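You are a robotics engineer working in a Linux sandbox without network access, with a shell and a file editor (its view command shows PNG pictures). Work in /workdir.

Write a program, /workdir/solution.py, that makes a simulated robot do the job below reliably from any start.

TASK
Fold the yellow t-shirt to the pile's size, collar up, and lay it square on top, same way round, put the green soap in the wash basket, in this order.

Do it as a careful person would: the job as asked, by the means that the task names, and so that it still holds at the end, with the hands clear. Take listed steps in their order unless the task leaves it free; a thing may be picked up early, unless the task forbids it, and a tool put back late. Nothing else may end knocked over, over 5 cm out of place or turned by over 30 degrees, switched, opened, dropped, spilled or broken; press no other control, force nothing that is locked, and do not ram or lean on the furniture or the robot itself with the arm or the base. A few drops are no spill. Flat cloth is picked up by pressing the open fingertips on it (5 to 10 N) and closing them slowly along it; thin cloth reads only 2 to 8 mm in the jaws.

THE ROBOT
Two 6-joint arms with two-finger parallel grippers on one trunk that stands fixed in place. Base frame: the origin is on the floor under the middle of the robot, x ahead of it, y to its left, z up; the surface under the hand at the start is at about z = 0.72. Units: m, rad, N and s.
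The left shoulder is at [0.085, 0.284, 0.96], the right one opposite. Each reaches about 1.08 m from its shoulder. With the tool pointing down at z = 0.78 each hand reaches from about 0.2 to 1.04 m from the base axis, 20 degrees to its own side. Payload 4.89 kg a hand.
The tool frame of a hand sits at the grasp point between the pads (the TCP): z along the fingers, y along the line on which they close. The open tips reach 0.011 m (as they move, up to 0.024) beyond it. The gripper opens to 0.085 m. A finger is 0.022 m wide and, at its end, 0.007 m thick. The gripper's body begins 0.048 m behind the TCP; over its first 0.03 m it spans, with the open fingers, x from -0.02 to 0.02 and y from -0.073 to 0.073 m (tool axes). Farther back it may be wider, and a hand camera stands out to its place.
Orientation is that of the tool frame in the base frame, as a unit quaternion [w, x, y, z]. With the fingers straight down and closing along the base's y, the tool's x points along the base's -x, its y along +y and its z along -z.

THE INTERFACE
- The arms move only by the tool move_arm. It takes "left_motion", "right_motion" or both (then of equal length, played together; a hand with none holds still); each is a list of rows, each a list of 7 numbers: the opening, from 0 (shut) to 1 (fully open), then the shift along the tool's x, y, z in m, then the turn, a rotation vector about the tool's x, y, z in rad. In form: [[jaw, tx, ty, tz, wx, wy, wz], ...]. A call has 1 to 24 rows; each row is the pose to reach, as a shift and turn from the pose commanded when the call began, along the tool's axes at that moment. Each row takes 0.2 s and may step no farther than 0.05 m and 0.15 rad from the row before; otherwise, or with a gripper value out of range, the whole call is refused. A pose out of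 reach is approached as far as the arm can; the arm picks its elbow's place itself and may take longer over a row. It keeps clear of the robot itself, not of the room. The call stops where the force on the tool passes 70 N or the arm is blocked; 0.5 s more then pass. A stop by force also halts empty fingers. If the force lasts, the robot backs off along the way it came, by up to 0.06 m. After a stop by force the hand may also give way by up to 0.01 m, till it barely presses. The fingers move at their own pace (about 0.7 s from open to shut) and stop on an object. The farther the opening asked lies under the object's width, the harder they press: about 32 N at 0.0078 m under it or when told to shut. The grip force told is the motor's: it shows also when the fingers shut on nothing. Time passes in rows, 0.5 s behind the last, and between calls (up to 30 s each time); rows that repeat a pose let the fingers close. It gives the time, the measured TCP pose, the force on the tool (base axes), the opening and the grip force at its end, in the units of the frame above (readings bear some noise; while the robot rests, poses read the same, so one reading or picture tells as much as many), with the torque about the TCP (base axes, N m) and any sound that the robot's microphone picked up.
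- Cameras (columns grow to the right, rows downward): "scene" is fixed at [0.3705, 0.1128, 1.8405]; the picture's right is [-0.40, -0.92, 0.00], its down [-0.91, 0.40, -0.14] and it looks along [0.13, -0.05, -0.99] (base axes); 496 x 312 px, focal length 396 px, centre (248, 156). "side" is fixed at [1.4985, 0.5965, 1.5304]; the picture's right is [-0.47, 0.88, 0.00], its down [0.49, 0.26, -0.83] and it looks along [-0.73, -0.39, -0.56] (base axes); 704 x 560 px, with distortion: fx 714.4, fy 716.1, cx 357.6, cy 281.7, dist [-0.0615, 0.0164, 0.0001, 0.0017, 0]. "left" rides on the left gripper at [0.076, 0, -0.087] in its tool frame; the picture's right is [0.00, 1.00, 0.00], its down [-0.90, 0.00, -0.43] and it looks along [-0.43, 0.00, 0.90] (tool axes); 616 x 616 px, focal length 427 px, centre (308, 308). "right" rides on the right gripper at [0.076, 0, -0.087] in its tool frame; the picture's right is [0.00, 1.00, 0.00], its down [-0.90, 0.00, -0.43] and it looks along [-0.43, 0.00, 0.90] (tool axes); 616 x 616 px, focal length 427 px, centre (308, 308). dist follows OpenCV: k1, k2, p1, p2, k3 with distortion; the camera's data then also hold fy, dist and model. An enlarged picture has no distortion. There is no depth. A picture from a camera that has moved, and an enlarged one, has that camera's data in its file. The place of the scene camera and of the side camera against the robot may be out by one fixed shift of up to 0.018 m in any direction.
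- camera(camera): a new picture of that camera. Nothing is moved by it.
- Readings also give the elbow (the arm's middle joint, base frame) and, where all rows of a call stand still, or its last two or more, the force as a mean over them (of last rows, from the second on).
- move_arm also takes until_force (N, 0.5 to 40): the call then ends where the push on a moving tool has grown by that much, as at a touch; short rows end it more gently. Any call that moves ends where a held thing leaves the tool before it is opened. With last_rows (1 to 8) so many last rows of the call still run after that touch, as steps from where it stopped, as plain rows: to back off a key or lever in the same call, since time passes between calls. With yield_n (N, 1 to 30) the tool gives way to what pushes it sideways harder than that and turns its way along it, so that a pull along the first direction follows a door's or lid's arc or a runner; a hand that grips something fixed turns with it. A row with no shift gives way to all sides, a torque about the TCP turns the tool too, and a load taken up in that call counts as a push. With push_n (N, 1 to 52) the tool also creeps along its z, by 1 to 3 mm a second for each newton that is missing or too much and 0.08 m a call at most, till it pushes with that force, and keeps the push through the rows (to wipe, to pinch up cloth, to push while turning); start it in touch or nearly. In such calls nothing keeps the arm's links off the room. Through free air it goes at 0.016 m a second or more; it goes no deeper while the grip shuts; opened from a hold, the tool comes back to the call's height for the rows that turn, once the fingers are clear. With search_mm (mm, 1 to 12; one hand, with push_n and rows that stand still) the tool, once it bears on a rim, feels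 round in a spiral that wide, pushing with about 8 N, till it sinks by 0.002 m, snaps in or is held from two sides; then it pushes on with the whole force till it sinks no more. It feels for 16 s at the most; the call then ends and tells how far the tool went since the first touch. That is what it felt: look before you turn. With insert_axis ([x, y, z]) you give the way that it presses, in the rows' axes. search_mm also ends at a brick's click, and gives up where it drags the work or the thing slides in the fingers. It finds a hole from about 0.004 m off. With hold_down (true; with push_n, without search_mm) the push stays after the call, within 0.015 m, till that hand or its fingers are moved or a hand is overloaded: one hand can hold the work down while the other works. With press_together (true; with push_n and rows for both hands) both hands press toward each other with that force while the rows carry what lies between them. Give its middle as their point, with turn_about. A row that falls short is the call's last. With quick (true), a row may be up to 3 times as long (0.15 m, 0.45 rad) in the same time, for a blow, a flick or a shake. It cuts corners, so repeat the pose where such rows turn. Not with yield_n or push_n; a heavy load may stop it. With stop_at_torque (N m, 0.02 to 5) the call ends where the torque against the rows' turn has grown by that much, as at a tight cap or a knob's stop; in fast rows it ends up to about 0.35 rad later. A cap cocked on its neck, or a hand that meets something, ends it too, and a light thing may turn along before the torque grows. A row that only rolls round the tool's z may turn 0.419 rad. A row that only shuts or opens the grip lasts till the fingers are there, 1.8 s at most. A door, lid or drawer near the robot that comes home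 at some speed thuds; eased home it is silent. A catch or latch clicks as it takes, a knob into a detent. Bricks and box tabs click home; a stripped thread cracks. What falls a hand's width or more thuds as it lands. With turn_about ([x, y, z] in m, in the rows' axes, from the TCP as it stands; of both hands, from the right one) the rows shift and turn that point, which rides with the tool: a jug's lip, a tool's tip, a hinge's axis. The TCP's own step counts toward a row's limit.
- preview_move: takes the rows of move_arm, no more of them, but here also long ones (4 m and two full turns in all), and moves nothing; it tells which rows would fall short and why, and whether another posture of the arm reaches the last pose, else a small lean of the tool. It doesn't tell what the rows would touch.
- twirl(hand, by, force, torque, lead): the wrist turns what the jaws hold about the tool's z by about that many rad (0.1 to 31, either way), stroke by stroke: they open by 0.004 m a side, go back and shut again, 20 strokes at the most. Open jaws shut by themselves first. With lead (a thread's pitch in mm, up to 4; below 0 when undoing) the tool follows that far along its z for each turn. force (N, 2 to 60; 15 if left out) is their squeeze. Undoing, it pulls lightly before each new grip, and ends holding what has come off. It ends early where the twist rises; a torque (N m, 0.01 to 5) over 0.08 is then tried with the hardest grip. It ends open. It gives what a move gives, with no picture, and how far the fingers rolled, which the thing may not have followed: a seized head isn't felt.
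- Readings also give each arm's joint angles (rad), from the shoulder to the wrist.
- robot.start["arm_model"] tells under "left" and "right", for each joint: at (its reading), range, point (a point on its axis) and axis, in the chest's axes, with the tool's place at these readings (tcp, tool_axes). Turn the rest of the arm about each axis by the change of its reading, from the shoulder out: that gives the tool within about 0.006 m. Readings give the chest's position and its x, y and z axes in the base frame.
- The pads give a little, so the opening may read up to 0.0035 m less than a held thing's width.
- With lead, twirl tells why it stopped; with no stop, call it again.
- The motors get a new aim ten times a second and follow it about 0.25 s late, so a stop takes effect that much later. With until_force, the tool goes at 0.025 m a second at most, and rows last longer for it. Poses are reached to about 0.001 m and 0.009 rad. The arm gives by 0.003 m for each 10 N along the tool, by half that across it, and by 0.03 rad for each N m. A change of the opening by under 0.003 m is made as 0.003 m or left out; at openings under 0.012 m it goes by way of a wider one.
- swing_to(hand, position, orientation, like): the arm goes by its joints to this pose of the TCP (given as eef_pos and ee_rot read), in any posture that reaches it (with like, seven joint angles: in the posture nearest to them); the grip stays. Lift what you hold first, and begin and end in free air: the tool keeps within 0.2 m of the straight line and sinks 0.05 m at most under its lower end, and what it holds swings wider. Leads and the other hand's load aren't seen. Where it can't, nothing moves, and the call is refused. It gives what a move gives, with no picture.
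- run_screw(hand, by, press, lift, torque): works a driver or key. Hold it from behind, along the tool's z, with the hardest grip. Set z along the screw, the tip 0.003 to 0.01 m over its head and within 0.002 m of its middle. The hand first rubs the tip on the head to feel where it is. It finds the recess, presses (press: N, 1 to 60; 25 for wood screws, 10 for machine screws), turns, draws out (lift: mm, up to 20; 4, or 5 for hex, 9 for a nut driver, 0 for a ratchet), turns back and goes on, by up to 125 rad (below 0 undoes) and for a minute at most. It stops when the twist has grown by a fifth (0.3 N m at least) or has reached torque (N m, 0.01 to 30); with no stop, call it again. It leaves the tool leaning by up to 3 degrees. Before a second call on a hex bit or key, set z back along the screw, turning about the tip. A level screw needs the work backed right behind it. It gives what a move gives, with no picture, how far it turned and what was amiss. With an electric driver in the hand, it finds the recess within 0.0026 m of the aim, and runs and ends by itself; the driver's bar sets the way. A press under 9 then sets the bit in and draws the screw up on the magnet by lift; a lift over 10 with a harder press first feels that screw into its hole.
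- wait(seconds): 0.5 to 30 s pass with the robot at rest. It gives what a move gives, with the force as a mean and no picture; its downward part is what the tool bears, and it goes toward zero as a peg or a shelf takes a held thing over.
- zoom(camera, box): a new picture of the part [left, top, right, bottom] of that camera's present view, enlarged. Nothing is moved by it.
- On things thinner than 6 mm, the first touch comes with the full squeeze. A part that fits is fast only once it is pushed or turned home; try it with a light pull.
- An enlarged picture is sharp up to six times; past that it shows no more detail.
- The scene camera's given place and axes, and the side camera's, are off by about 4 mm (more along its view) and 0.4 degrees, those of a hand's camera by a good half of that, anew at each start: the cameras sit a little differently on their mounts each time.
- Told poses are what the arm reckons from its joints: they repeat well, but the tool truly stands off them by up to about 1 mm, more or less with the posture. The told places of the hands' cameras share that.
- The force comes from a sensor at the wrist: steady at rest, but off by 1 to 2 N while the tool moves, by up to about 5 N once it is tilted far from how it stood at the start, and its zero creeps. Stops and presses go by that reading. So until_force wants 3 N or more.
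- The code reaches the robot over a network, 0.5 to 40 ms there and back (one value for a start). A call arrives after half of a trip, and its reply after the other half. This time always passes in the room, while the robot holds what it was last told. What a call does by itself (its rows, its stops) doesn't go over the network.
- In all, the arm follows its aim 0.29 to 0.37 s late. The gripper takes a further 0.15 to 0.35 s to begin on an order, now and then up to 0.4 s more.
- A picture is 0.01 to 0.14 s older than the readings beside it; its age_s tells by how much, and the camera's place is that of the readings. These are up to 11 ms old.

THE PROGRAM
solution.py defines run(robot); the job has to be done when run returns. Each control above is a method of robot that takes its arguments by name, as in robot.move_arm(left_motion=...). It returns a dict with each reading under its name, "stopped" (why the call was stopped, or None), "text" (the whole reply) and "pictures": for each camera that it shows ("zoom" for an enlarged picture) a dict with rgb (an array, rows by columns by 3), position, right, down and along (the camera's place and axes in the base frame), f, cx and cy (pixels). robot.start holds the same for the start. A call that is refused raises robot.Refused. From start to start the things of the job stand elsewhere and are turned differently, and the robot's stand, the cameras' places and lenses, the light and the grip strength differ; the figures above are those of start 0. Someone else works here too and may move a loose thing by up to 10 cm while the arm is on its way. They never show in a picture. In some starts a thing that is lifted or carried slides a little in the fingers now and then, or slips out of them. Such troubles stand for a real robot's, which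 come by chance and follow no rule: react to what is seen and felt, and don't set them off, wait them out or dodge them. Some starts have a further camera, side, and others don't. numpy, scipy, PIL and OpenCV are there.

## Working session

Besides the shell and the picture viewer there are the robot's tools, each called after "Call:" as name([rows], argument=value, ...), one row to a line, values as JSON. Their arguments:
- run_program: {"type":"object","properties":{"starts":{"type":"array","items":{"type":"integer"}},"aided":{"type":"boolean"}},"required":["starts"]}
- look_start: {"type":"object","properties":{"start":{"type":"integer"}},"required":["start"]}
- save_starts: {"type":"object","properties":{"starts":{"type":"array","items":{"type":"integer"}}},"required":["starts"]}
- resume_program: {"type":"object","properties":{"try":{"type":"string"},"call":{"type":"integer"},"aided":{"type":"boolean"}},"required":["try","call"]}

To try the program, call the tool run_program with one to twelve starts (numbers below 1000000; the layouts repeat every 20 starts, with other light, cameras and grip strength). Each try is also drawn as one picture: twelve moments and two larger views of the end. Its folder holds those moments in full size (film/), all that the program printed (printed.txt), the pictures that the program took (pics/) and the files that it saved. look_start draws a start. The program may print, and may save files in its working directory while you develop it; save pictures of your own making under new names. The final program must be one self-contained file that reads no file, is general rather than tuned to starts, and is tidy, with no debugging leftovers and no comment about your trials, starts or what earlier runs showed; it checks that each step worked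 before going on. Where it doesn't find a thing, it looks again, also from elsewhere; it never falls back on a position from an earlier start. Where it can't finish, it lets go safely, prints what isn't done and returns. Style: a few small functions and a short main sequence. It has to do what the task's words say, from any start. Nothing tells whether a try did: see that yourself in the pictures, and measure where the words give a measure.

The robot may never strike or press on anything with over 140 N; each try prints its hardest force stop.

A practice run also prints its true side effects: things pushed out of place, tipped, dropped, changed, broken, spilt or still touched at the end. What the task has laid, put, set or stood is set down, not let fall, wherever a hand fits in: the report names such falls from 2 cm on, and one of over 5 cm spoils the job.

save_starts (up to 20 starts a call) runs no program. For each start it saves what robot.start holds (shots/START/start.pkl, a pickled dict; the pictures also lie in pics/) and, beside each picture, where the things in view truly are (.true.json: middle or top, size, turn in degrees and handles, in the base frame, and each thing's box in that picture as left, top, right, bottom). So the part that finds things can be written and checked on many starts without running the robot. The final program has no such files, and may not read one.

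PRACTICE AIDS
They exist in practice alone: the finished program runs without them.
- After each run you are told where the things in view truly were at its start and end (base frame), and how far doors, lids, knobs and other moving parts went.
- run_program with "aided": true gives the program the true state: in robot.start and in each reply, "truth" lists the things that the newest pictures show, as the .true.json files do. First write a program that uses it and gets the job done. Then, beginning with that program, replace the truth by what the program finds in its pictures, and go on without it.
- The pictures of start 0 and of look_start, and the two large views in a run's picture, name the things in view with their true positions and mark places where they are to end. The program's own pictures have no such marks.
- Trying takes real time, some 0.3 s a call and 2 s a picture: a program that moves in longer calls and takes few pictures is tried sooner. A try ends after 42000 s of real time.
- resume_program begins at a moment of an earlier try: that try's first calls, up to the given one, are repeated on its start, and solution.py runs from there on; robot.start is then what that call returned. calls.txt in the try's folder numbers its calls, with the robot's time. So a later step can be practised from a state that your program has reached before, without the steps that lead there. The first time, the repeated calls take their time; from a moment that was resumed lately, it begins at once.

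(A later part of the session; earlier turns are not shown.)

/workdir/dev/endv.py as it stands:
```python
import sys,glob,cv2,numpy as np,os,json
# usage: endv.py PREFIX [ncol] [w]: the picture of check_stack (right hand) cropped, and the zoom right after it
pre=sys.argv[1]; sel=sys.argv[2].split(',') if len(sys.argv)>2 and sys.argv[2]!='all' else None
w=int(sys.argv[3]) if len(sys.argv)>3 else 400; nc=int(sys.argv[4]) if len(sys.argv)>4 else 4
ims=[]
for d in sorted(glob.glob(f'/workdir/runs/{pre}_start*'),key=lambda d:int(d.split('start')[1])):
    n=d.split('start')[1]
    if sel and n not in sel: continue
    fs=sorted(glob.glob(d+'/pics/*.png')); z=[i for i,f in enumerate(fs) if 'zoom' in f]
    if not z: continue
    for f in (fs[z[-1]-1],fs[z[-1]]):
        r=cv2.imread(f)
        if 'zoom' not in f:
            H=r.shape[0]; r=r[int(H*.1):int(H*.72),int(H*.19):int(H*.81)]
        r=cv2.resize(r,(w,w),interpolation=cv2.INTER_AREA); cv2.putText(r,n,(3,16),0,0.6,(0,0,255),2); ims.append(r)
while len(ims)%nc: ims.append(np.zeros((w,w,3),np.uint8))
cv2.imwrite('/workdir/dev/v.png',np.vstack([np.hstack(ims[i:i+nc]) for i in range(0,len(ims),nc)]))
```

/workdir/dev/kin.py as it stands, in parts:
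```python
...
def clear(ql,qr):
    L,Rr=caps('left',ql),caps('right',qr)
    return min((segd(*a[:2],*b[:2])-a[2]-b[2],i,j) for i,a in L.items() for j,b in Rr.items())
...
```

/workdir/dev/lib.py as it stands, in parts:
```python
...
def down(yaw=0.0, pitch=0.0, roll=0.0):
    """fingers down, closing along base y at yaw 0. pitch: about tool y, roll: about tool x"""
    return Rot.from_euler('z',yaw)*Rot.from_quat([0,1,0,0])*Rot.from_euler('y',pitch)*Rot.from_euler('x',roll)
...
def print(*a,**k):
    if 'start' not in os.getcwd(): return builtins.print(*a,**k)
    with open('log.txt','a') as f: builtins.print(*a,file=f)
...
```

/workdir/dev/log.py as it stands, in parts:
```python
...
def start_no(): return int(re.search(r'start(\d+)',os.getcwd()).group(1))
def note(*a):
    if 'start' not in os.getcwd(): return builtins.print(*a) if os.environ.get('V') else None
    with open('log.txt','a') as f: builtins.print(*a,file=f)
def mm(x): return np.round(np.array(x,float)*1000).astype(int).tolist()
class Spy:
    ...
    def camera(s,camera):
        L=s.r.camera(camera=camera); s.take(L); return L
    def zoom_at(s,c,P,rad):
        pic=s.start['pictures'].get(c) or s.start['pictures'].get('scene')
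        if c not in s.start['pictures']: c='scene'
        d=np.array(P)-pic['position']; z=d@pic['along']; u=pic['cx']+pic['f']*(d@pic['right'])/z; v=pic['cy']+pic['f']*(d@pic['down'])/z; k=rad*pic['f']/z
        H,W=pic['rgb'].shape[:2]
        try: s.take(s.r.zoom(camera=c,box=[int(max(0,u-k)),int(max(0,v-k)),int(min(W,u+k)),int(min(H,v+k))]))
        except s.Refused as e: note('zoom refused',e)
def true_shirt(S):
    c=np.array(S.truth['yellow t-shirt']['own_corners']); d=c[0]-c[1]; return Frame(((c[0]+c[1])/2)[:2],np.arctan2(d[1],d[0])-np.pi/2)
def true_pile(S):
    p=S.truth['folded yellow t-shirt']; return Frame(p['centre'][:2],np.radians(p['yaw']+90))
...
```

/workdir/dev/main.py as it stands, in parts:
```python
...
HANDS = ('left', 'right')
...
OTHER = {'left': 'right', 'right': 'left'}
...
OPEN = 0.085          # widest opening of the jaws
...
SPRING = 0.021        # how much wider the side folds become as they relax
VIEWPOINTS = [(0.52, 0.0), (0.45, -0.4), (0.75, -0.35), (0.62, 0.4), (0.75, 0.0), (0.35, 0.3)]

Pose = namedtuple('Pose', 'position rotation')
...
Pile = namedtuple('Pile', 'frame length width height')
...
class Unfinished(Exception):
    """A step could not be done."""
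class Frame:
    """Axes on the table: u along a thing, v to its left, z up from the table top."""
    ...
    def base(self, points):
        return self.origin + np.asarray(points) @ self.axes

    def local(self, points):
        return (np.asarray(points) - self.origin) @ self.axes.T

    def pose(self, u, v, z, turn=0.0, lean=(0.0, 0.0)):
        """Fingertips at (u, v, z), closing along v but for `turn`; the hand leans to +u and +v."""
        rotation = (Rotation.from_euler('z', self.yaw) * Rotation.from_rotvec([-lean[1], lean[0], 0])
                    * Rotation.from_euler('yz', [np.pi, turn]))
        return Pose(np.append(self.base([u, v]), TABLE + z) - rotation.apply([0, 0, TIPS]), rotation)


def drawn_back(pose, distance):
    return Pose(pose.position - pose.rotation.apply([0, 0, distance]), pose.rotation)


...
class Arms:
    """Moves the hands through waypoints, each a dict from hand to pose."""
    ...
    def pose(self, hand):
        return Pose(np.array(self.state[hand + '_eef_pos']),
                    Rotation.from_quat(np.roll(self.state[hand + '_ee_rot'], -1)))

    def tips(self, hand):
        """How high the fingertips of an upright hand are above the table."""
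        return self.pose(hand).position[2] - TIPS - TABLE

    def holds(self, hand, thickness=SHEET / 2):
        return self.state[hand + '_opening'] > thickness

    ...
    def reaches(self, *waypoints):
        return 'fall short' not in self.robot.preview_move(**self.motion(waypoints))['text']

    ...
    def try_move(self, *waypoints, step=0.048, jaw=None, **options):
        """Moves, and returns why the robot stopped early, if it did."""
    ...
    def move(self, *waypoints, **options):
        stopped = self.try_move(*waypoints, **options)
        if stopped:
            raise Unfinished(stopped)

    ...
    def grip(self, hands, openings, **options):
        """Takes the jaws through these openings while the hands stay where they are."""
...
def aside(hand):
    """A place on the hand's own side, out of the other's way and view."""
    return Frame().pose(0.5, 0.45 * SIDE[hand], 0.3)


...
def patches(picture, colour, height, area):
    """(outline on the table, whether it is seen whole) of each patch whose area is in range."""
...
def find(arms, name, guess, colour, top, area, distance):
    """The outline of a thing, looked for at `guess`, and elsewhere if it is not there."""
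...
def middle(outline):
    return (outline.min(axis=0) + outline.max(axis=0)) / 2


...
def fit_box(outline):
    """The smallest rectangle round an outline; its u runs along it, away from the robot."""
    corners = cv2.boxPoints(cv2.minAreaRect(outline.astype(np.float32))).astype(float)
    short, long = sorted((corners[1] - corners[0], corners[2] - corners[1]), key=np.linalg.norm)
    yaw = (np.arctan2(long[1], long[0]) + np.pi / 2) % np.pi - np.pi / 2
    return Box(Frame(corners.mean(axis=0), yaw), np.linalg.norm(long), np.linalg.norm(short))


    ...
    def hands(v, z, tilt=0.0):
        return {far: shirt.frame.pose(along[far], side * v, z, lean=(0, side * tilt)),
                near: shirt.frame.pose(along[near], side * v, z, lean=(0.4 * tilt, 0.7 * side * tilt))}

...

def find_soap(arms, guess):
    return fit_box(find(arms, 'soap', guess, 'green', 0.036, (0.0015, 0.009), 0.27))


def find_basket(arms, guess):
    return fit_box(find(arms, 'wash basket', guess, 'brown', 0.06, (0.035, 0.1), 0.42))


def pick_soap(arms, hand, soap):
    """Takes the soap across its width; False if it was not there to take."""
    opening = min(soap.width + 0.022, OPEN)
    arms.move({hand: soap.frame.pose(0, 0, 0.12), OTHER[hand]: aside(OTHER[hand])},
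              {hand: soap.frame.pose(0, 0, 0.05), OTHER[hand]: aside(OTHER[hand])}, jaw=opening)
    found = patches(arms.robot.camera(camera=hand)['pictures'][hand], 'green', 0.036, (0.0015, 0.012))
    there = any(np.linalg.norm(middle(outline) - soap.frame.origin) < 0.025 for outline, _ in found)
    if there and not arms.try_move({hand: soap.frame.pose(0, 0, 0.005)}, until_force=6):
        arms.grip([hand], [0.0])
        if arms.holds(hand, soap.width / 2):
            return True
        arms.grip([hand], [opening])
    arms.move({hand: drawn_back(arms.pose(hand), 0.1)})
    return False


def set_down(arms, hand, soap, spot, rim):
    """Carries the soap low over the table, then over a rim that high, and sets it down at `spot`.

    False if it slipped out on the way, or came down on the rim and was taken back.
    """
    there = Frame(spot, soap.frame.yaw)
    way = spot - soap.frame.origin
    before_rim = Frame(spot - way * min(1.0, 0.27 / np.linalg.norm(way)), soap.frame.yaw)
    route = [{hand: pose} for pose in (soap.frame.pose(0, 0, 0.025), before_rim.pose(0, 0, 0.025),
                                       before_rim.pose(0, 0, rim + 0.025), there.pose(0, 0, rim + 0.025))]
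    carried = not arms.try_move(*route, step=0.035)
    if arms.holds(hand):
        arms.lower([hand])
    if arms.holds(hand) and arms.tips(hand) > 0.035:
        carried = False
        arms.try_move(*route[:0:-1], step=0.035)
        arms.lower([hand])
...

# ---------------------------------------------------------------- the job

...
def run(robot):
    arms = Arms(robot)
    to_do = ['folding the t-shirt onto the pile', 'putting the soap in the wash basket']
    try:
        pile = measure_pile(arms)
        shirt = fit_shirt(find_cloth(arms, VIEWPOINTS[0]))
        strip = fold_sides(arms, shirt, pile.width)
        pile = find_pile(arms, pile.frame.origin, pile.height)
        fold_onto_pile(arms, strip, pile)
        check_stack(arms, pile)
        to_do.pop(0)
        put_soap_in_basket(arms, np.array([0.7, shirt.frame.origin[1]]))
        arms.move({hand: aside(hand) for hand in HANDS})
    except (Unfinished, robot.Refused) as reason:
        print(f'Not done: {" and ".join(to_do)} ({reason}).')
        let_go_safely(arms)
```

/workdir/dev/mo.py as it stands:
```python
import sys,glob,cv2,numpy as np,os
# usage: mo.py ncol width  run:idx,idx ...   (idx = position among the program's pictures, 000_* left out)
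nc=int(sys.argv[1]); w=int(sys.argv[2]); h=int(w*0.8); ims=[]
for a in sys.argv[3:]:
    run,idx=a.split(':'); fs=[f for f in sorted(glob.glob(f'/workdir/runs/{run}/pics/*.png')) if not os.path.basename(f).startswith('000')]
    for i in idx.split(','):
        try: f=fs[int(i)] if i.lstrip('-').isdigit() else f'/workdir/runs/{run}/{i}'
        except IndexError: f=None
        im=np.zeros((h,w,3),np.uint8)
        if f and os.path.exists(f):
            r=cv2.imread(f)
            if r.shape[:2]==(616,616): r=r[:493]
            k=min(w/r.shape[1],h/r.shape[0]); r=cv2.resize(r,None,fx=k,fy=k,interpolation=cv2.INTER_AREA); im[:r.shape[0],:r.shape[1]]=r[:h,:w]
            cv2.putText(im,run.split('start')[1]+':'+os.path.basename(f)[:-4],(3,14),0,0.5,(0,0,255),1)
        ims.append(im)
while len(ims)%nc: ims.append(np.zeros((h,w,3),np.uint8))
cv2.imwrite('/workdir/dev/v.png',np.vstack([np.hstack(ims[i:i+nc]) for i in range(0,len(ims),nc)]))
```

```bash
cd /workdir; for d in runs/009_start*; do echo $d $(grep -h variant $d/log.txt | cut -c12-); grep -h '## fold1\|## strip outline\|## hang\|## end' $d/log.txt | sed 's/, /,/g; s/outline .* own/own/' | cut -c1-200; done; python dev/endv.py 009 2000,2003,2005,2010,2011,2012 420; cp dev/v.png dev/v2.png; python dev/endv.py 009 2013,2015,2016,2018,2019,2022 420
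```

```text
runs/009_start2000 {'SIDE_PINCH': 0.04, 'SPRING': 0.018, 'HALF_PINCH': 0.06, 'WAIT': 1.5}
## fold1 own [[-3,28,2],[-1,-165,3],[346,-251,3],[341,-64,1]] neck [[430,2,2]] top 0.742 0.8
## fold1 own [[-1,35,2],[2,-38,1],[342,25,10],[341,47,13]] neck [[428,-4,2]] top 0.747 0.53
## strip own [[-3,39,2],[-1,-34,1],[340,27,10],[339,49,13]] neck [[425,-3,2]] top 0.747 0.53
## hang own [[-4,45,62],[-13,-32,59],[3,15,148],[12,28,146]] neck [[18,-3,77]] top 1.002 0.1
## hang own [[142,43,64],[135,-25,64],[148,17,153],[156,29,152]] neck [[168,-4,86]] top 1.008 0.1
## hang2 own [[139,43,64],[135,-25,64],[147,16,153],[155,29,152]] neck [[167,-4,86]] top 1.008 0.1
## end own [[95,50,60],[103,-35,51],[20,20,62],[17,34,69]] neck [[94,-4,55]] top 0.801 0.27
runs/009_start2003 {'SIDE_PINCH': 0.045, 'SPRING': 0.021, 'HALF_PINCH': 0.06}
## fold1 own [[2,26,2],[4,-167,2],[351,-252,2],[350,-69,1]] neck [[436,1,2]] top 0.741 0.77
## fold1 own [[3,35,2],[5,-32,1],[351,33,4],[352,-58,1]] neck [[435,-9,2]] top 0.743 0.51
## strip own [[2,37,2],[5,-30,1],[350,36,4],[351,-55,1]] neck [[434,-6,2]] top 0.743 0.51
## hang own [[-2,66,69],[-1,-43,73],[19,37,135],[-21,-1,122]] neck [[25,-6,69]] top 1.006 0.09
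## hang own [[158,18,75],[133,-39,78],[161,21,143],[107,-5,133]] neck [[150,-12,77]] top 1.011 0.1
## end own [[90,39,49],[84,-42,48],[40,36,72],[25,-1,63]] neck [[98,-10,43]] top 0.799 0.28
runs/009_start2005 {'SIDE_PINCH': 0.05, 'SPRING': 0.025, 'HALF_PINCH': 0.06, 'WAIT': 1.5}
## fold1 own [[2,16,2],[0,-165,2],[346,-254,2],[351,-76,1]] neck [[434,-2,2]] top 0.742 0.78
## fold1 own [[4,27,2],[-1,-31,2],[344,-11,1],[328,-4,23]] neck [[428,-12,2]] top 0.752 0.49
## strip own [[1,33,2],[-4,-25,2],[341,-6,1],[325,1,23]] neck [[425,-7,2]] top 0.752 0.49
## hang own [[-16,87,74],[-5,-45,66],[-17,16,136],[26,0,148]] neck [[29,-10,69]] top 1.003 0.11
## hang own [[135,39,75],[132,-42,70],[122,10,140],[158,-9,159]] neck [[167,-20,80]] top 1.009 0.1
## hang2 own [[138,44,76],[133,-40,70],[124,12,140],[159,-8,160]] neck [[170,-19,80]] top 1.01 0.1
## end own [[83,66,49],[93,-45,47],[26,12,47],[21,-6,68]] neck [[95,-15,44]] top 0.807 0.28
runs/009_start2010 {'SIDE_PINCH': 0.04, 'SPRING': 0.018, 'HALF_PINCH': 0.06}
## fold1 own [[-2,26,2],[1,-164,2],[348,-249,3],[338,-64,1]] neck [[432,4,2]] top 0.741 0.77
## fold1 own [[-2,35,2],[3,-31,1],[347,48,5],[346,2,13]] neck [[426,7,8]] top 0.745 0.54
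## strip own [[-4,38,2],[2,-28,1],[345,51,5],[345,5,13]] neck [[425,11,8]] top 0.745 0.54
## hang own [[-11,83,70],[-7,-22,72],[13,46,138],[-8,9,129]] neck [[24,7,68]] top 1.005 0.1
## hang own [[125,69,68],[140,-18,76],[151,48,143],[136,8,132]] neck [[158,8,76]] top 1.008 0.09
## end own [[87,87,50],[89,-28,50],[35,44,60],[38,-5,49]] neck [[101,1,45]] top 0.806 0.29
runs/009_start2011 {'SIDE_PINCH': 0.045, 'SPRING': 0.021, 'HALF_PINCH': 0.06, 'WAIT': 1.5}
## fold1 own [[-3,22,2],[-2,-164,3],[344,-252,3],[340,-70,1]] neck [[429,2,2]] top 0.741 0.77
## fold1 own [[-2,23,2],[0,-35,1],[343,10,10],[327,12,23]] neck [[426,0,2]] top 0.752 0.49
## strip own [[-4,28,2],[-3,-30,1],[340,12,10],[324,15,23]] neck [[423,2,2]] top 0.752 0.49
## hang own [[-22,34,71],[-3,-46,71],[-9,14,146],[20,10,162]] neck [[18,-8,70]] top 1.005 0.08
## hang own [[109,23,80],[134,-42,75],[127,7,155],[153,7,172]] neck [[151,-10,81]] top 1.013 0.09
## hang2 own [[109,23,79],[134,-42,75],[127,7,155],[153,7,172]] neck [[151,-10,81]] top 1.012 0.09
## end own [[78,15,53],[89,-55,48],[23,2,57],[8,8,76]] neck [[97,-13,45]] top 0.802 0.27
runs/009_start2012 {'SIDE_PINCH': 0.05, 'SPRING': 0.025, 'HALF_PINCH': 0.06}
## fold1 own [[-2,31,2],[1,-170,4],[348,-255,2],[337,-65,1]] neck [[432,-2,2]] top 0.741 0.78
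## fold1 own [[2,33,2],[2,-14,1],[348,-5,4],[327,19,26]] neck [[428,-12,2]] top 0.751 0.5
## strip own [[0,22,2],[1,-25,1],[347,-4,4],[325,19,26]] neck [[427,-9,2]] top 0.751 0.5
## hang own [[-21,43,83],[-10,-25,83],[-9,15,134],[25,23,155]] neck [[24,-9,70]] top 1.011 0.1
## hang own [[121,41,85],[135,-18,85],[133,18,139],[167,25,162]] neck [[168,-4,77]] top 1.012 0.1
## end own [[67,44,63],[83,-27,52],[37,9,46],[9,13,75]] neck [[100,-9,43]] top 0.801 0.27
runs/009_start2013 {'SIDE_PINCH': 0.04, 'SPRING': 0.018, 'HALF_PINCH': 0.07, 'WAIT': 1.5}
## fold1 own [[-1,14,2],[-3,-161,2],[344,-248,2],[343,-69,1]] neck [[430,5,2]] top 0.739 0.77
## fold1 own [[2,18,2],[0,-23,1],[339,16,11],[341,24,7]] neck [[427,3,2]] top 0.746 0.52
## strip own [[-1,25,2],[-3,-16,1],[336,22,11],[338,30,7]] neck [[424,9,2]] top 0.746 0.52
## hang own [[-14,44,69],[-8,-22,69],[8,25,154],[10,32,152]] neck [[22,14,74]] top 1.006 0.09
## hang own [[113,26,74],[130,-19,73],[142,21,161],[145,28,159]] neck [[162,10,83]] top 1.01 0.09
## hang2 own [[115,28,74],[130,-18,73],[143,21,161],[146,28,160]] neck [[165,10,83]] top 1.01 0.09
## end own [[92,31,54],[98,-18,53],[19,22,62],[17,30,58]] neck [[100,14,55]] top 0.8 0.27
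runs/009_start2015 {'SIDE_PINCH': 0.045, 'SPRING': 0.021, 'HALF_PINCH': 0.07}
## fold1 own [[-1,24,2],[0,-165,9],[344,-253,4],[334,-59,1]] neck [[431,-3,2]] top 0.741 0.78
## fold1 own [[1,36,2],[1,-36,1],[349,-3,9],[333,47,16]] neck [[428,-6,2]] top 0.75 0.52
## strip own [[-2,39,2],[-2,-33,1],[346,-2,9],[331,47,16]] neck [[425,-6,2]] top 0.75 0.52
## hang own [[-14,39,70],[2,-43,65],[-13,8,148],[15,48,162]] neck [[24,-11,75]] top 1.006 0.09
## hang own [[126,38,73],[139,-40,65],[125,10,151],[153,48,168]] neck [[163,-9,80]] top 1.007 0.09
## end own [[86,41,54],[99,-46,48],[20,8,47],[-3,61,64]] neck [[98,-7,47]] top 0.804 0.27
runs/009_start2016 {'SIDE_PINCH': 0.05, 'SPRING': 0.025, 'HALF_PINCH': 0.07, 'WAIT': 1.5}
## fold1 own [[3,25,2],[4,-167,3],[350,-255,3],[335,-51,1]] neck [[435,-3,2]] top 0.74 0.79
## fold1 own [[5,25,2],[8,-33,2],[356,17,5],[339,-50,1]] neck [[433,0,2]] top 0.745 0.49
## strip own [[3,22,2],[6,-36,2],[354,14,5],[337,-53,1]] neck [[432,-4,2]] top 0.745 0.49
## hang own [[-10,45,64],[-8,-31,78],[3,23,135],[2,-39,131]] neck [[33,-6,66]] top 1.002 0.09
## hang own [[130,40,63],[130,-31,81],[143,25,138],[139,-38,132]] neck [[174,-11,75]] top 1.006 0.1
## hang2 own [[128,39,63],[131,-30,81],[142,25,138],[140,-38,132]] neck [[172,-12,75]] top 1.006 0.1
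## end own [[94,42,44],[74,-40,52],[37,21,57],[32,-44,51]] neck [[102,-9,43]] top 0.797 0.26
runs/009_start2018 {'SIDE_PINCH': 0.045, 'SPRING': 0.021, 'HALF_PINCH': 0.06, 'SLIP': (1, 'left', 4)}
## fold1 own [[-15,42,2],[-1,-159,13],[364,-219,3],[257,76,1]] neck [[368,20,9]] top 0.762 0.61
## fold1 own [[-17,48,2],[-7,-16,2],[363,-35,18],[279,76,1]] neck [[399,-39,12]] top 0.757 0.45
## fold1 own [[-5,30,2],[-7,-26,2],[340,-38,4],[305,82,1]] neck [[404,-83,2]] top 0.758 0.44
## strip own [[-7,29,2],[-3,-28,2],[344,-8,4],[298,108,1]] neck [[411,-47,2]] top 0.758 0.44
## hang own [[-5,44,74],[-11,-41,71],[9,14,127],[-27,8,109]] neck [[59,-32,82]] top 1.012 0.1
## hang own [[129,42,74],[134,-46,74],[152,17,132],[114,7,111]] neck [[197,-26,90]] top 1.015 0.11
## end own [[88,52,44],[87,-50,52],[48,26,61],[52,10,46]] neck [[103,-31,50]] top 0.812 0.23
runs/009_start2019 {'SIDE_PINCH': 0.045, 'SPRING': 0.021, 'HALF_PINCH': 0.06}
## fold1 own [[-2,26,2],[0,-168,3],[347,-252,3],[339,-63,1]] neck [[431,1,2]] top 0.741 0.78
## fold1 own [[0,33,2],[0,-37,1],[342,1,4],[328,15,27]] neck [[426,-5,2]] top 0.752 0.53
## strip own [[-3,38,2],[-3,-32,1],[340,3,4],[326,17,27]] neck [[424,-4,2]] top 0.752 0.53
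## hang own [[-15,61,67],[-13,-21,76],[-2,16,133],[27,17,157]] neck [[22,-6,70]] top 1.006 0.1
## hang own [[126,45,73],[123,-20,78],[133,13,142],[159,10,167]] neck [[151,-10,80]] top 1.012 0.1
## end own [[87,49,50],[79,-20,50],[29,9,51],[6,22,72]] neck [[99,-5,43]] top 0.8 0.27
runs/009_start2022 {'SIDE_PINCH': 0.045, 'SPRING': 0.021, 'HALF_PINCH': 0.06, 'WAIT': 1.5}
## fold1 own [[-1,31,2],[-1,-165,2],[346,-251,2],[338,-58,1]] neck [[431,1,2]] top 0.74 0.78
## fold1 own [[1,38,2],[2,-37,1],[345,48,5],[343,2,14]] neck [[428,-6,2]] top 0.745 0.53
## strip own [[-2,43,2],[-1,-32,1],[343,49,5],[340,3,14]] neck [[425,-5,2]] top 0.745 0.53
## hang own [[-2,69,71],[1,-35,76],[16,30,135],[-5,-2,140]] neck [[26,-5,73]] top 1.009 0.09
## hang own [[143,33,75],[122,-30,81],[153,19,142],[117,0,149]] neck [[157,-12,83]] top 1.015 0.1
## hang2 own [[147,32,75],[125,-31,81],[156,19,142],[119,-1,149]] neck [[161,-11,83]] top 1.015 0.1
## end own [[78,50,52],[81,-40,47],[34,27,70],[6,-12,52]] neck [[89,-5,43]] top 0.801 0.27
```

View /workdir/dev/v2.png

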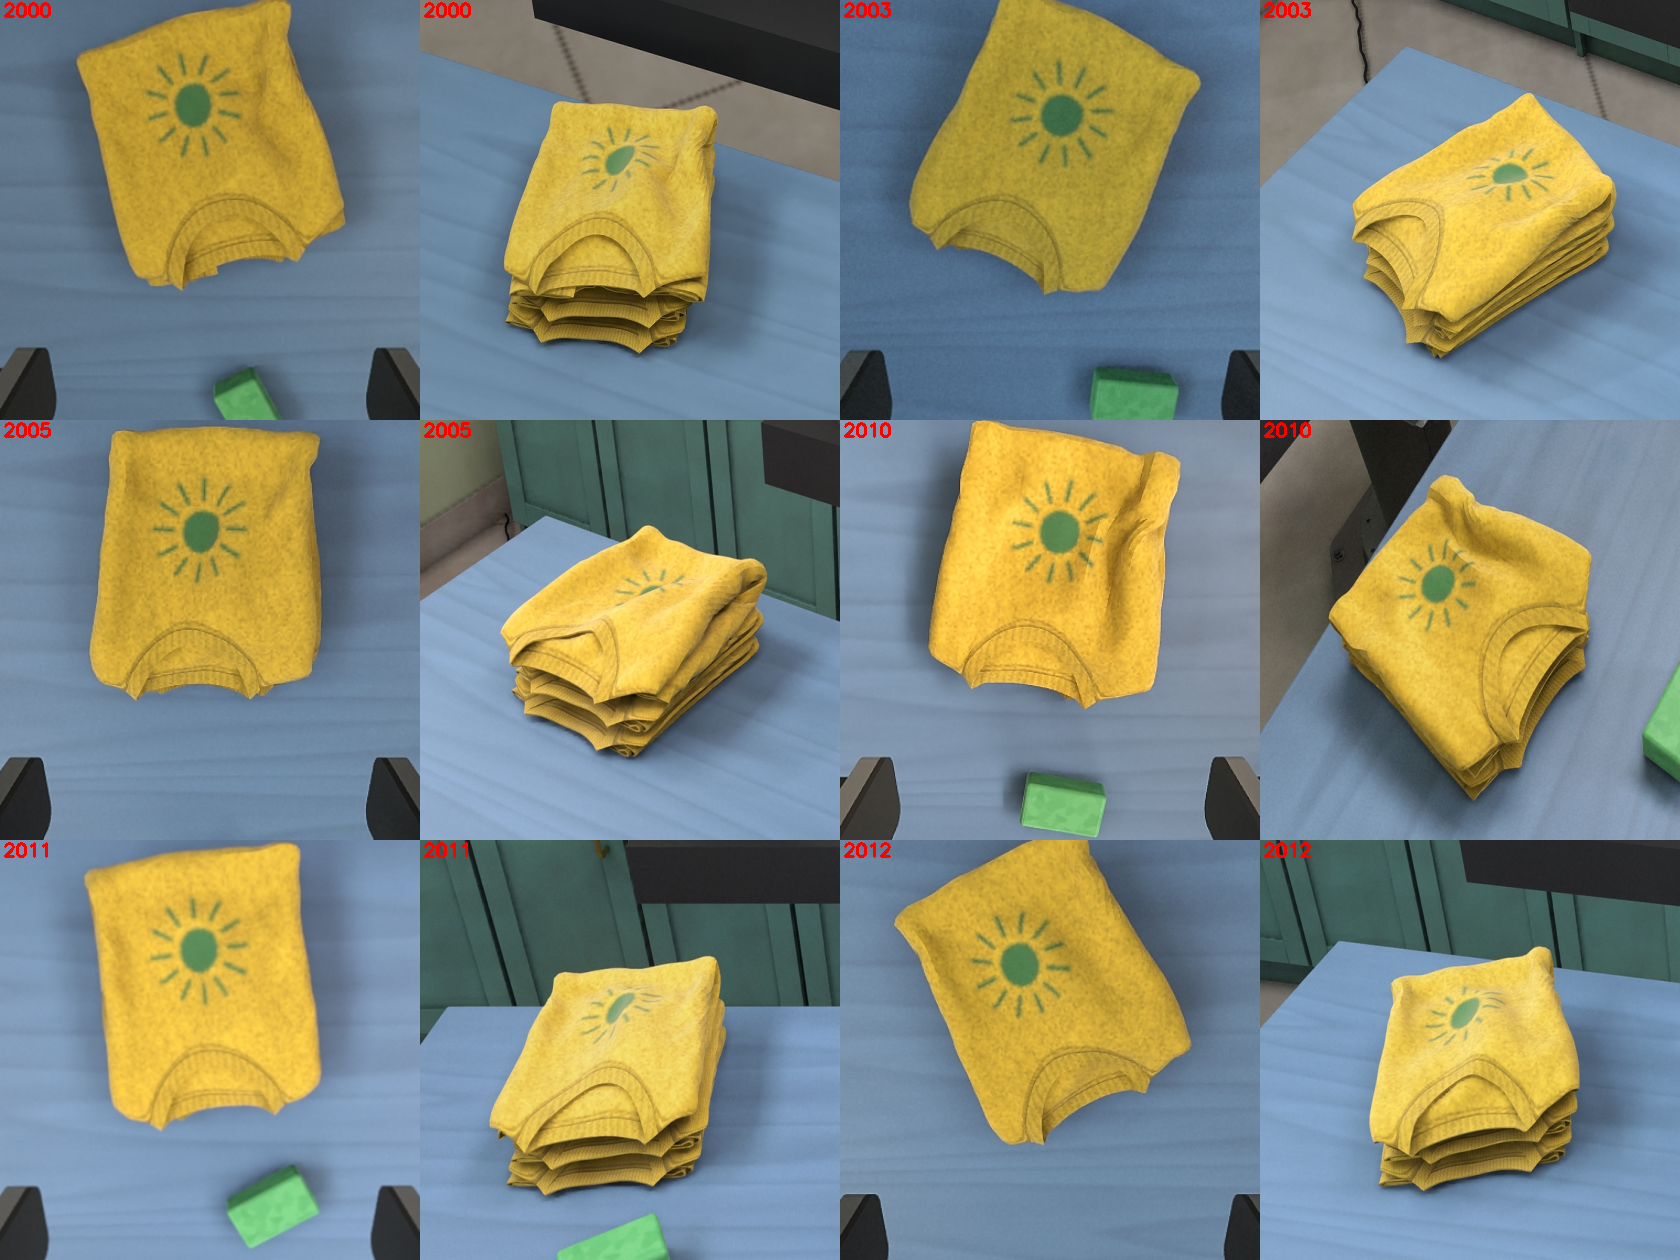

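View /workdir/dev/v.png

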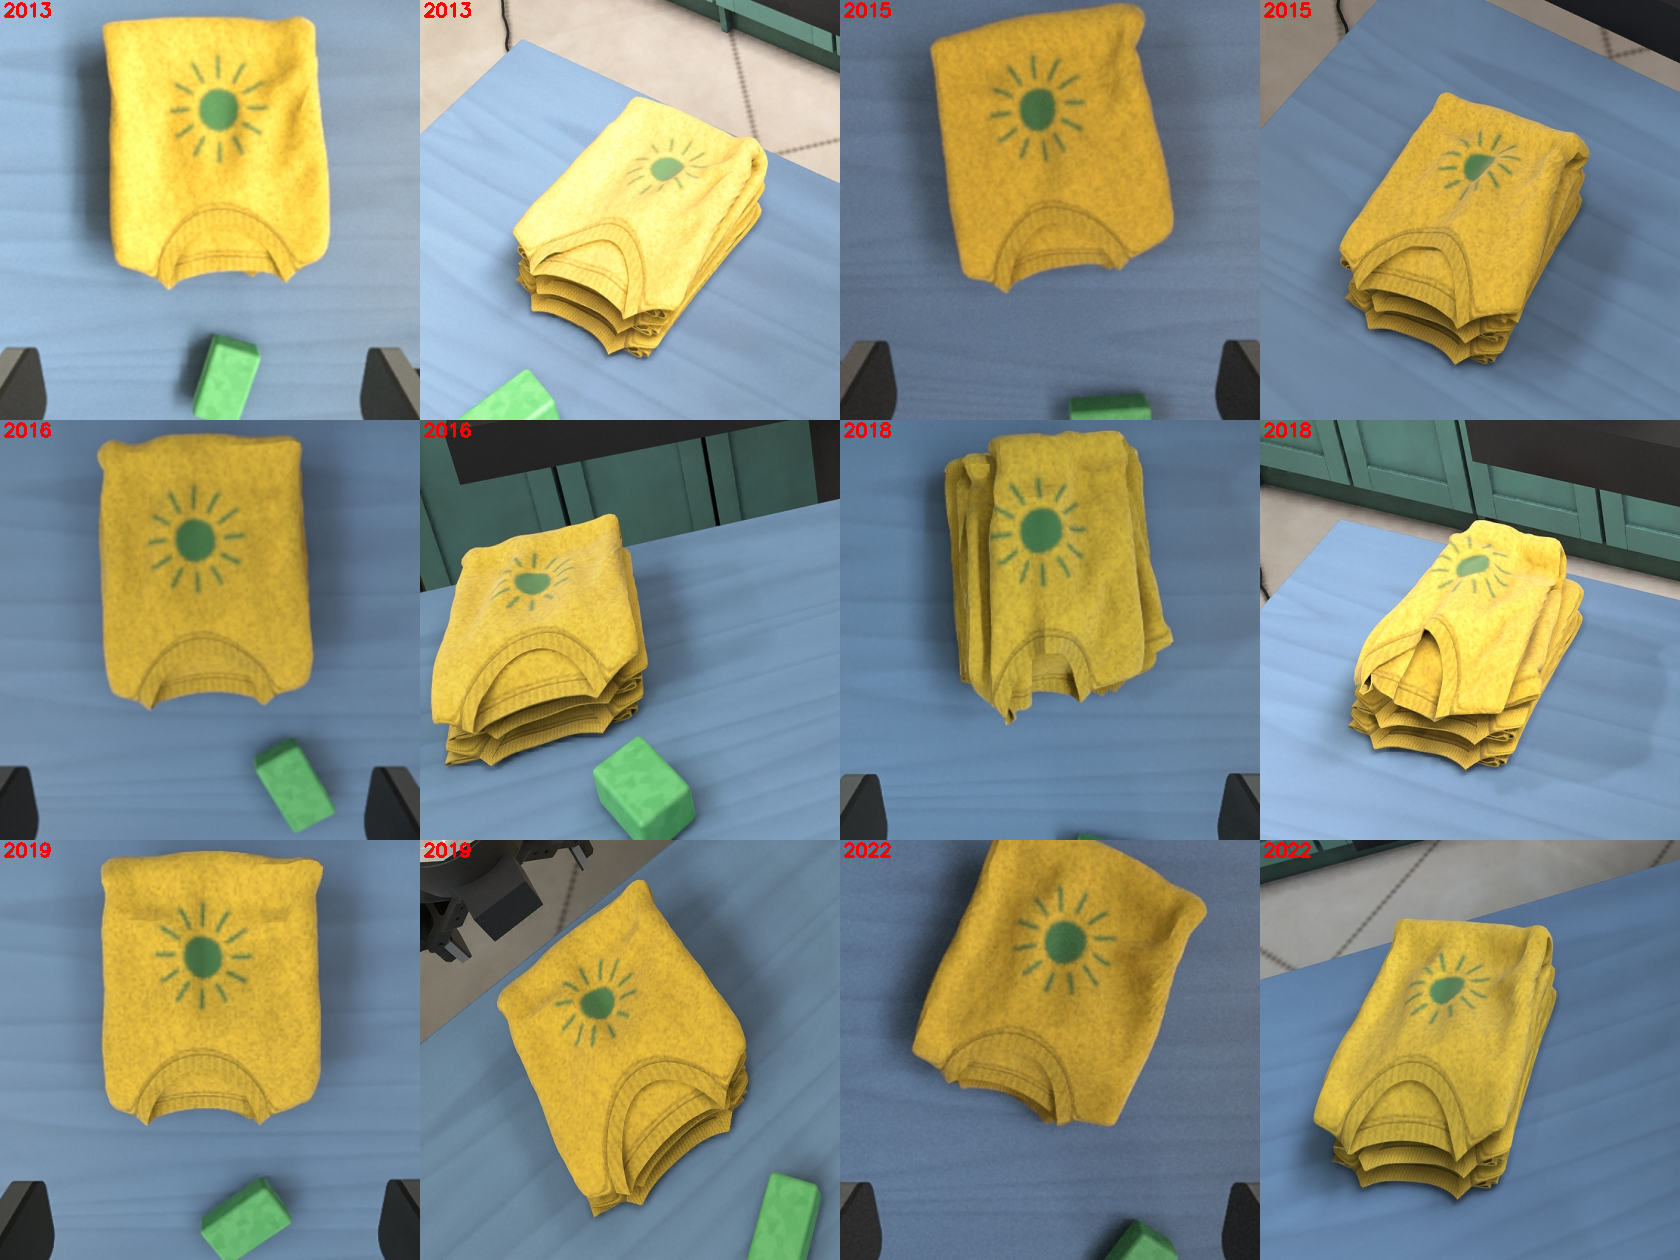

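```bash
cd /workdir; ls runs/009_start2013/film | tr '\n' ' '; python - <<'EOF'
import glob,os
for n in (2005,2013,2000):
    fs=[os.path.basename(f) for f in sorted(glob.glob(f'/workdir/runs/009_start{n}/pics/*.png'))]; z=max(i for i,f in enumerate(fs) if 'zoom' in f); print(n,fs[z+1:z+22])
EOF
```

```text
00_0s.png 01_21s.png 02_34s.png 03_50s.png 04_62s.png 05_81s.png 06_92s.png 07_110s.png 08_124s.png 09_150s.png 10_168s.png 11_196s.png 2005 ['098_left.png', '101_left.png', '105_right.png', '109_right.png', '111_right.png', '122_left.png', '126_left.png', '129_left.png', '141_left.png', '144_left.png', '147_left.png', '151_left.png', '156_left.png', '159_left.png', '163_left.png', '174_left.png', '177_left.png']
2013 ['097_left.png', '100_left.png', '103_right.png', '107_right.png', '109_right.png', '120_left.png', '124_left.png', '127_left.png', '140_left.png', '143_left.png', '147_left.png', '150_left.png', '162_left.png', '165_left.png']
2000 ['094_left.png', '097_left.png', '101_right.png', '104_right.png', '106_right.png', '117_left.png', '120_left.png', '124_left.png', '133_left.png', '136_left.png', '139_left.png', '143_left.png', '148_left.png', '152_left.png', '155_left.png', '160_left.png', '164_left.png', '167_left.png', '172_left.png', '176_left.png', '179_left.png']
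```

```bash
cd /workdir; python dev/mo.py 4 420 009_start2013:film/09_150s.png,pics/120_left.png,pics/140_left.png,pics/127_left.png 009_start2000:pics/133_left.png,pics/136_left.png,pics/139_left.png 009_start2005:pics/141_left.png
```

```text
(no output)
```

View /workdir/dev/v.png

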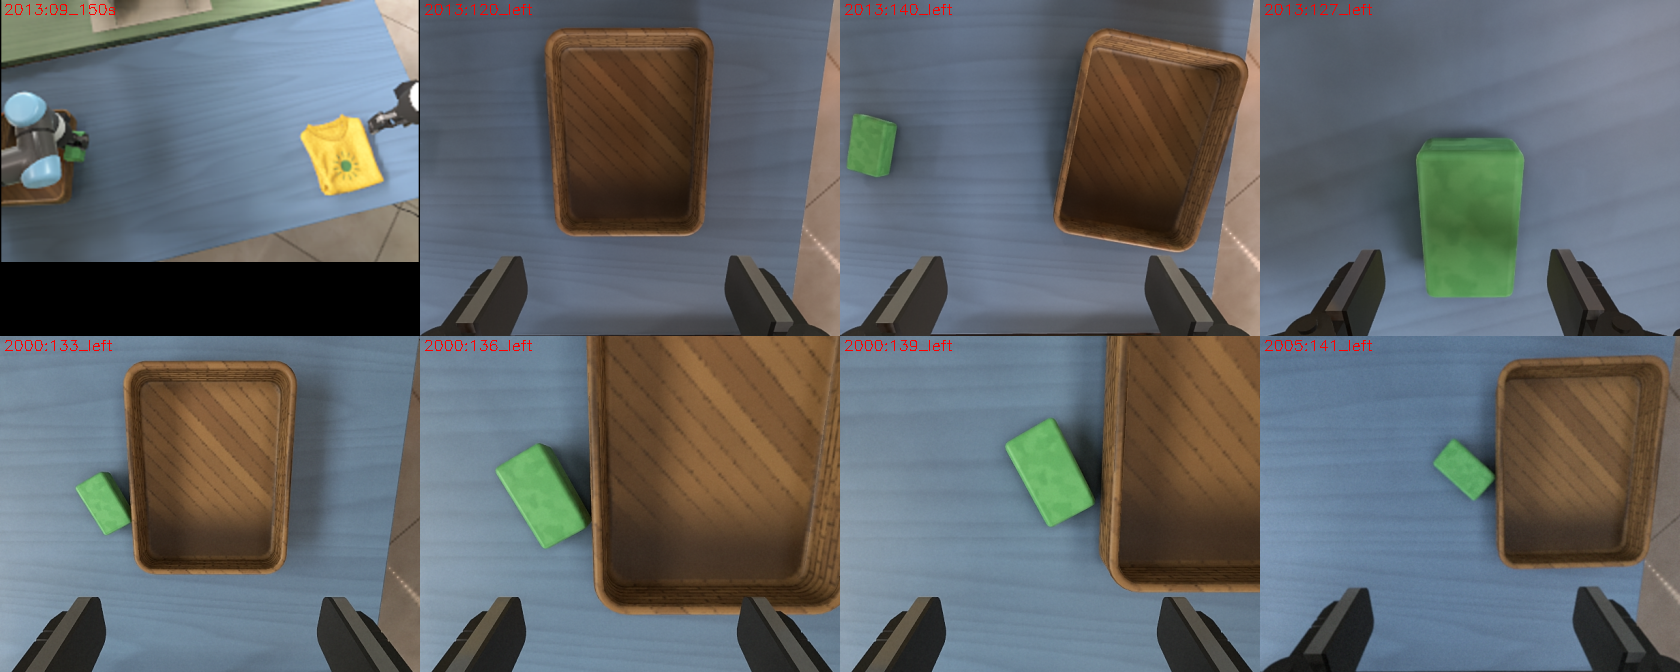

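```bash
cd /workdir; python - <<'EOF'
s=open('dev/main.py').read()
def rep(a,b):
    global s
    assert s.count(a)==1,(s.count(a),a); s=s.replace(a,b)
a=s.index('def find_soap'); b=s.index('# ---------------------------------------------------------------- the job')
s=s[:a]+'''def find_soap(arms, guess):
    return fit_box(find(arms, 'soap', guess, 'green', SOAP_HEIGHT, (0.0015, 0.009), 0.27))


def find_basket(arms, guess):
    return fit_box(find(arms, 'wash basket', guess, 'brown', BASKET_HEIGHT, (0.035, 0.1), 0.42))


def lies_in(basket, soap):
    return (np.abs(basket.frame.local(soap.frame.origin)) < [basket.length / 2, basket.width / 2]).all()


def direction(start, goal):
    return (goal - start) / max(np.linalg.norm(goal - start), 0.001)


def hover_over(arms, hand, soap):
    """Brings the open fingers just over the soap; False if it is no longer there."""
    arms.move(*({hand: soap.frame.pose(0, 0, z), OTHER[hand]: aside(OTHER[hand])} for z in (0.14, 0.09)),
              jaw=min(soap.width + 0.022, OPEN))
    arms.try_move({hand: soap.frame.pose(0, 0, 0.05)}, until_force=6)
    found = patches(arms.robot.camera(camera=hand)['pictures'][hand], 'green', SOAP_HEIGHT, (0.0015, 0.012))
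    return any(np.linalg.norm(middle(outline) - soap.frame.origin) < 0.02 for outline, _ in found)


def grasp(arms, hand, soap):
    """Takes the soap across its width; False if the fingers do not get round it."""
    opening = arms.jaw[hand]
    arms.try_move({hand: soap.frame.pose(0, 0, 0.005)}, until_force=6)
    if arms.tips(hand) < SOAP_HEIGHT / 2:
        arms.grip([hand], [0.0])
        if arms.holds(hand, soap.width / 2):
            return True
        arms.grip([hand], [opening])
    return False


def draw_clear(arms, hand, soap, way):
    """Slides the soap by its top that way, out from what kept the fingers from it."""
    arms.move({hand: soap.frame.pose(0, 0, 0.1)})
    arms.move({hand: soap.frame.pose(0, 0, 0.07)}, jaw=0.02)
    if arms.lower([hand], SOAP_HEIGHT / 2):
        position, rotation = arms.pose(hand)
        arms.try_move({hand: Pose(position + [*(0.05 * way), 0], rotation)}, step=0.008, push_n=5)


def set_down(arms, hand, soap, via, spot, height):
    """Carries the soap low to `via`, on to `spot` at `height`, and sets it down.

    False if it slipped out on the way, or came down on a rim and was taken back to `via`.
    """
    via, spot = Frame(via, soap.frame.yaw), Frame(spot, soap.frame.yaw)
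    route = soap.frame.pose(0, 0, LEEWAY), via.pose(0, 0, LEEWAY), via.pose(0, 0, height), spot.pose(0, 0, height)
    carried = not arms.try_move(*({hand: pose} for pose in route), step=0.035)
    if arms.holds(hand):
        arms.lower([hand])
    if arms.holds(hand) and arms.tips(hand) > BASKET_HEIGHT - 0.005:
        carried = False
        arms.try_move({hand: spot.pose(0, 0, height)}, {hand: via.pose(0, 0, height)}, step=0.035)
        arms.lower([hand])
    carried = carried and arms.holds(hand)
    arms.grip([hand], [min(soap.width + 0.022, OPEN)])
    return carried


def put_soap_in_basket(arms, pile, relay):
    """The left hand sets the soap in the basket; what it cannot reach, the right brings to `relay`."""
    here, goal, set_in = VIEWPOINTS[2], VIEWPOINTS[3], False
    for _ in range(10):
        basket, soap = find_basket(arms, goal), find_soap(arms, here)
        here, goal = soap.frame.origin, basket.frame.origin
        if set_in and lies_in(basket, soap):
            return
        hand = 'left' if here[1] > -0.13 and arms.reaches({'left': soap.frame.pose(0, 0, 0.005)}) else 'right'
        if not hover_over(arms, hand, soap):
            pass
        elif not grasp(arms, hand, soap):
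            obstacle = min(goal, pile.frame.origin, key=lambda point: np.linalg.norm(point - here))
            draw_clear(arms, hand, soap, direction(here, goal) if lies_in(basket, soap) else direction(obstacle, here))
        elif hand == 'left':
            before_rim = goal + direction(goal, here) * min(np.linalg.norm(goal - here), 0.27)
            set_in = set_down(arms, hand, soap, before_rim, goal, BASKET_HEIGHT + LEEWAY + 0.01)
        else:
            u, v = pile.frame.local(here)
            past_pile = pile.frame.base([max(u, pile.length / 2 + 0.09), v])
            set_down(arms, hand, soap, past_pile, relay, LEEWAY)
        here = arms.pose(hand).position[:2]
        arms.move({hand: drawn_back(arms.pose(hand), 0.12)})
    raise Unfinished('the soap could not be carried to the basket')


'''+s[b:]
rep("VIEWPOINTS = [","""SOAP_HEIGHT = 0.036
BASKET_HEIGHT = 0.06
LEEWAY = 0.05         # room kept under the carried soap, which may slide down in the fingers
VIEWPOINTS = [""")
rep("put_soap_in_basket(arms, np.array(","put_soap_in_basket(arms, pile, np.array(")
open('dev/main.py','w').write(s)
EOF
cat > dev/s2.py <<'EOF'
# soap only
VARIANTS={}
_sd=set_down; DROP={}
def soap_note(tag):
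    t=SPY.truth.get('green soap'); note('## soap',tag,t and (mm(t['centre']),t['yaw'],t['tilt']))
_lo=Arms.lower
def lower(s,hands,height=0.0):
    P=s.pose(hands[0]).position; SPY.zoom_at('side',P-[0,0,0.02],0.1); soap_note('before lowering, tcp %s'%mm(P))
    r=_lo(s,hands,height); note('## touch at',mm(s.tips(hands[0]))); return r
Arms.lower=lower
def set_down(arms,hand,soap,via,spot,height):
    d=DROP.get(start_no())
    if d and hand=='left':
        DROP.clear(); b=spot
        if d[0]=='rim': return _sd(arms,hand,soap,via,spot+np.array(d[1]),height)
        # put it close to the wall, turned
        arms.move({hand:soap.frame.pose(0,0,0.12)},{hand:Frame(b+np.array(d[1]),d[2]).pose(0,0,0.12)})
        _lo(arms,[hand]); arms.grip([hand],[0.058])
        if len(d)>3:
            f=Frame(b+np.array(d[1]),d[2]); arms.try_move({hand:f.pose(0,0,0.08)}); arms.move({hand:f.pose(0,0,0.07)},jaw=0.02); _lo(arms,[hand],0.02)
            p,R=arms.pose(hand); arms.try_move({hand:Pose(p+[*d[3],0],R)},step=0.008,push_n=5)
        return False
    return _sd(arms,hand,soap,via,spot,height)
DROP={3001:('wall',(0,-0.175),0.0,(0,0.035)),3004:('wall',(0,-0.02),0.0,(0,-0.045)),3007:('rim',(0,-0.1)),3008:('wall',(0.03,-0.18),0.5,(0,0.025)),3015:('rim',(0.0,0.085))}
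def run(robot):
    global SPY
    SPY=Spy(robot); arms=Arms(SPY); G=true_pile(SPY); F=true_shirt(SPY)
    try:
        put_soap_in_basket(arms,Pile(G,0.224,0.187,0.04),np.array([min(F.origin[0]+0.52,0.84),F.origin[1]]))
        arms.move({hand: aside(hand) for hand in HANDS})
    except Unfinished as e: print('Not done',e)
EOF
cat dev/main.py dev/log.py dev/s2.py > solution.py; python dev/fake2.py 2000 3001 2>&1 | tail; SRC=dev/main.py python dev/fake2.py 6 2>&1 | grep -v w3
```

```text
layout 2000
  t=52 calls 26 soap [0.59 0.43 0.74]
layout 3001
  t=84 calls 43 soap [0.59 0.38 0.74]
layout 6
  t=140 calls 68 soap [0.69 0.33 0.74]
```

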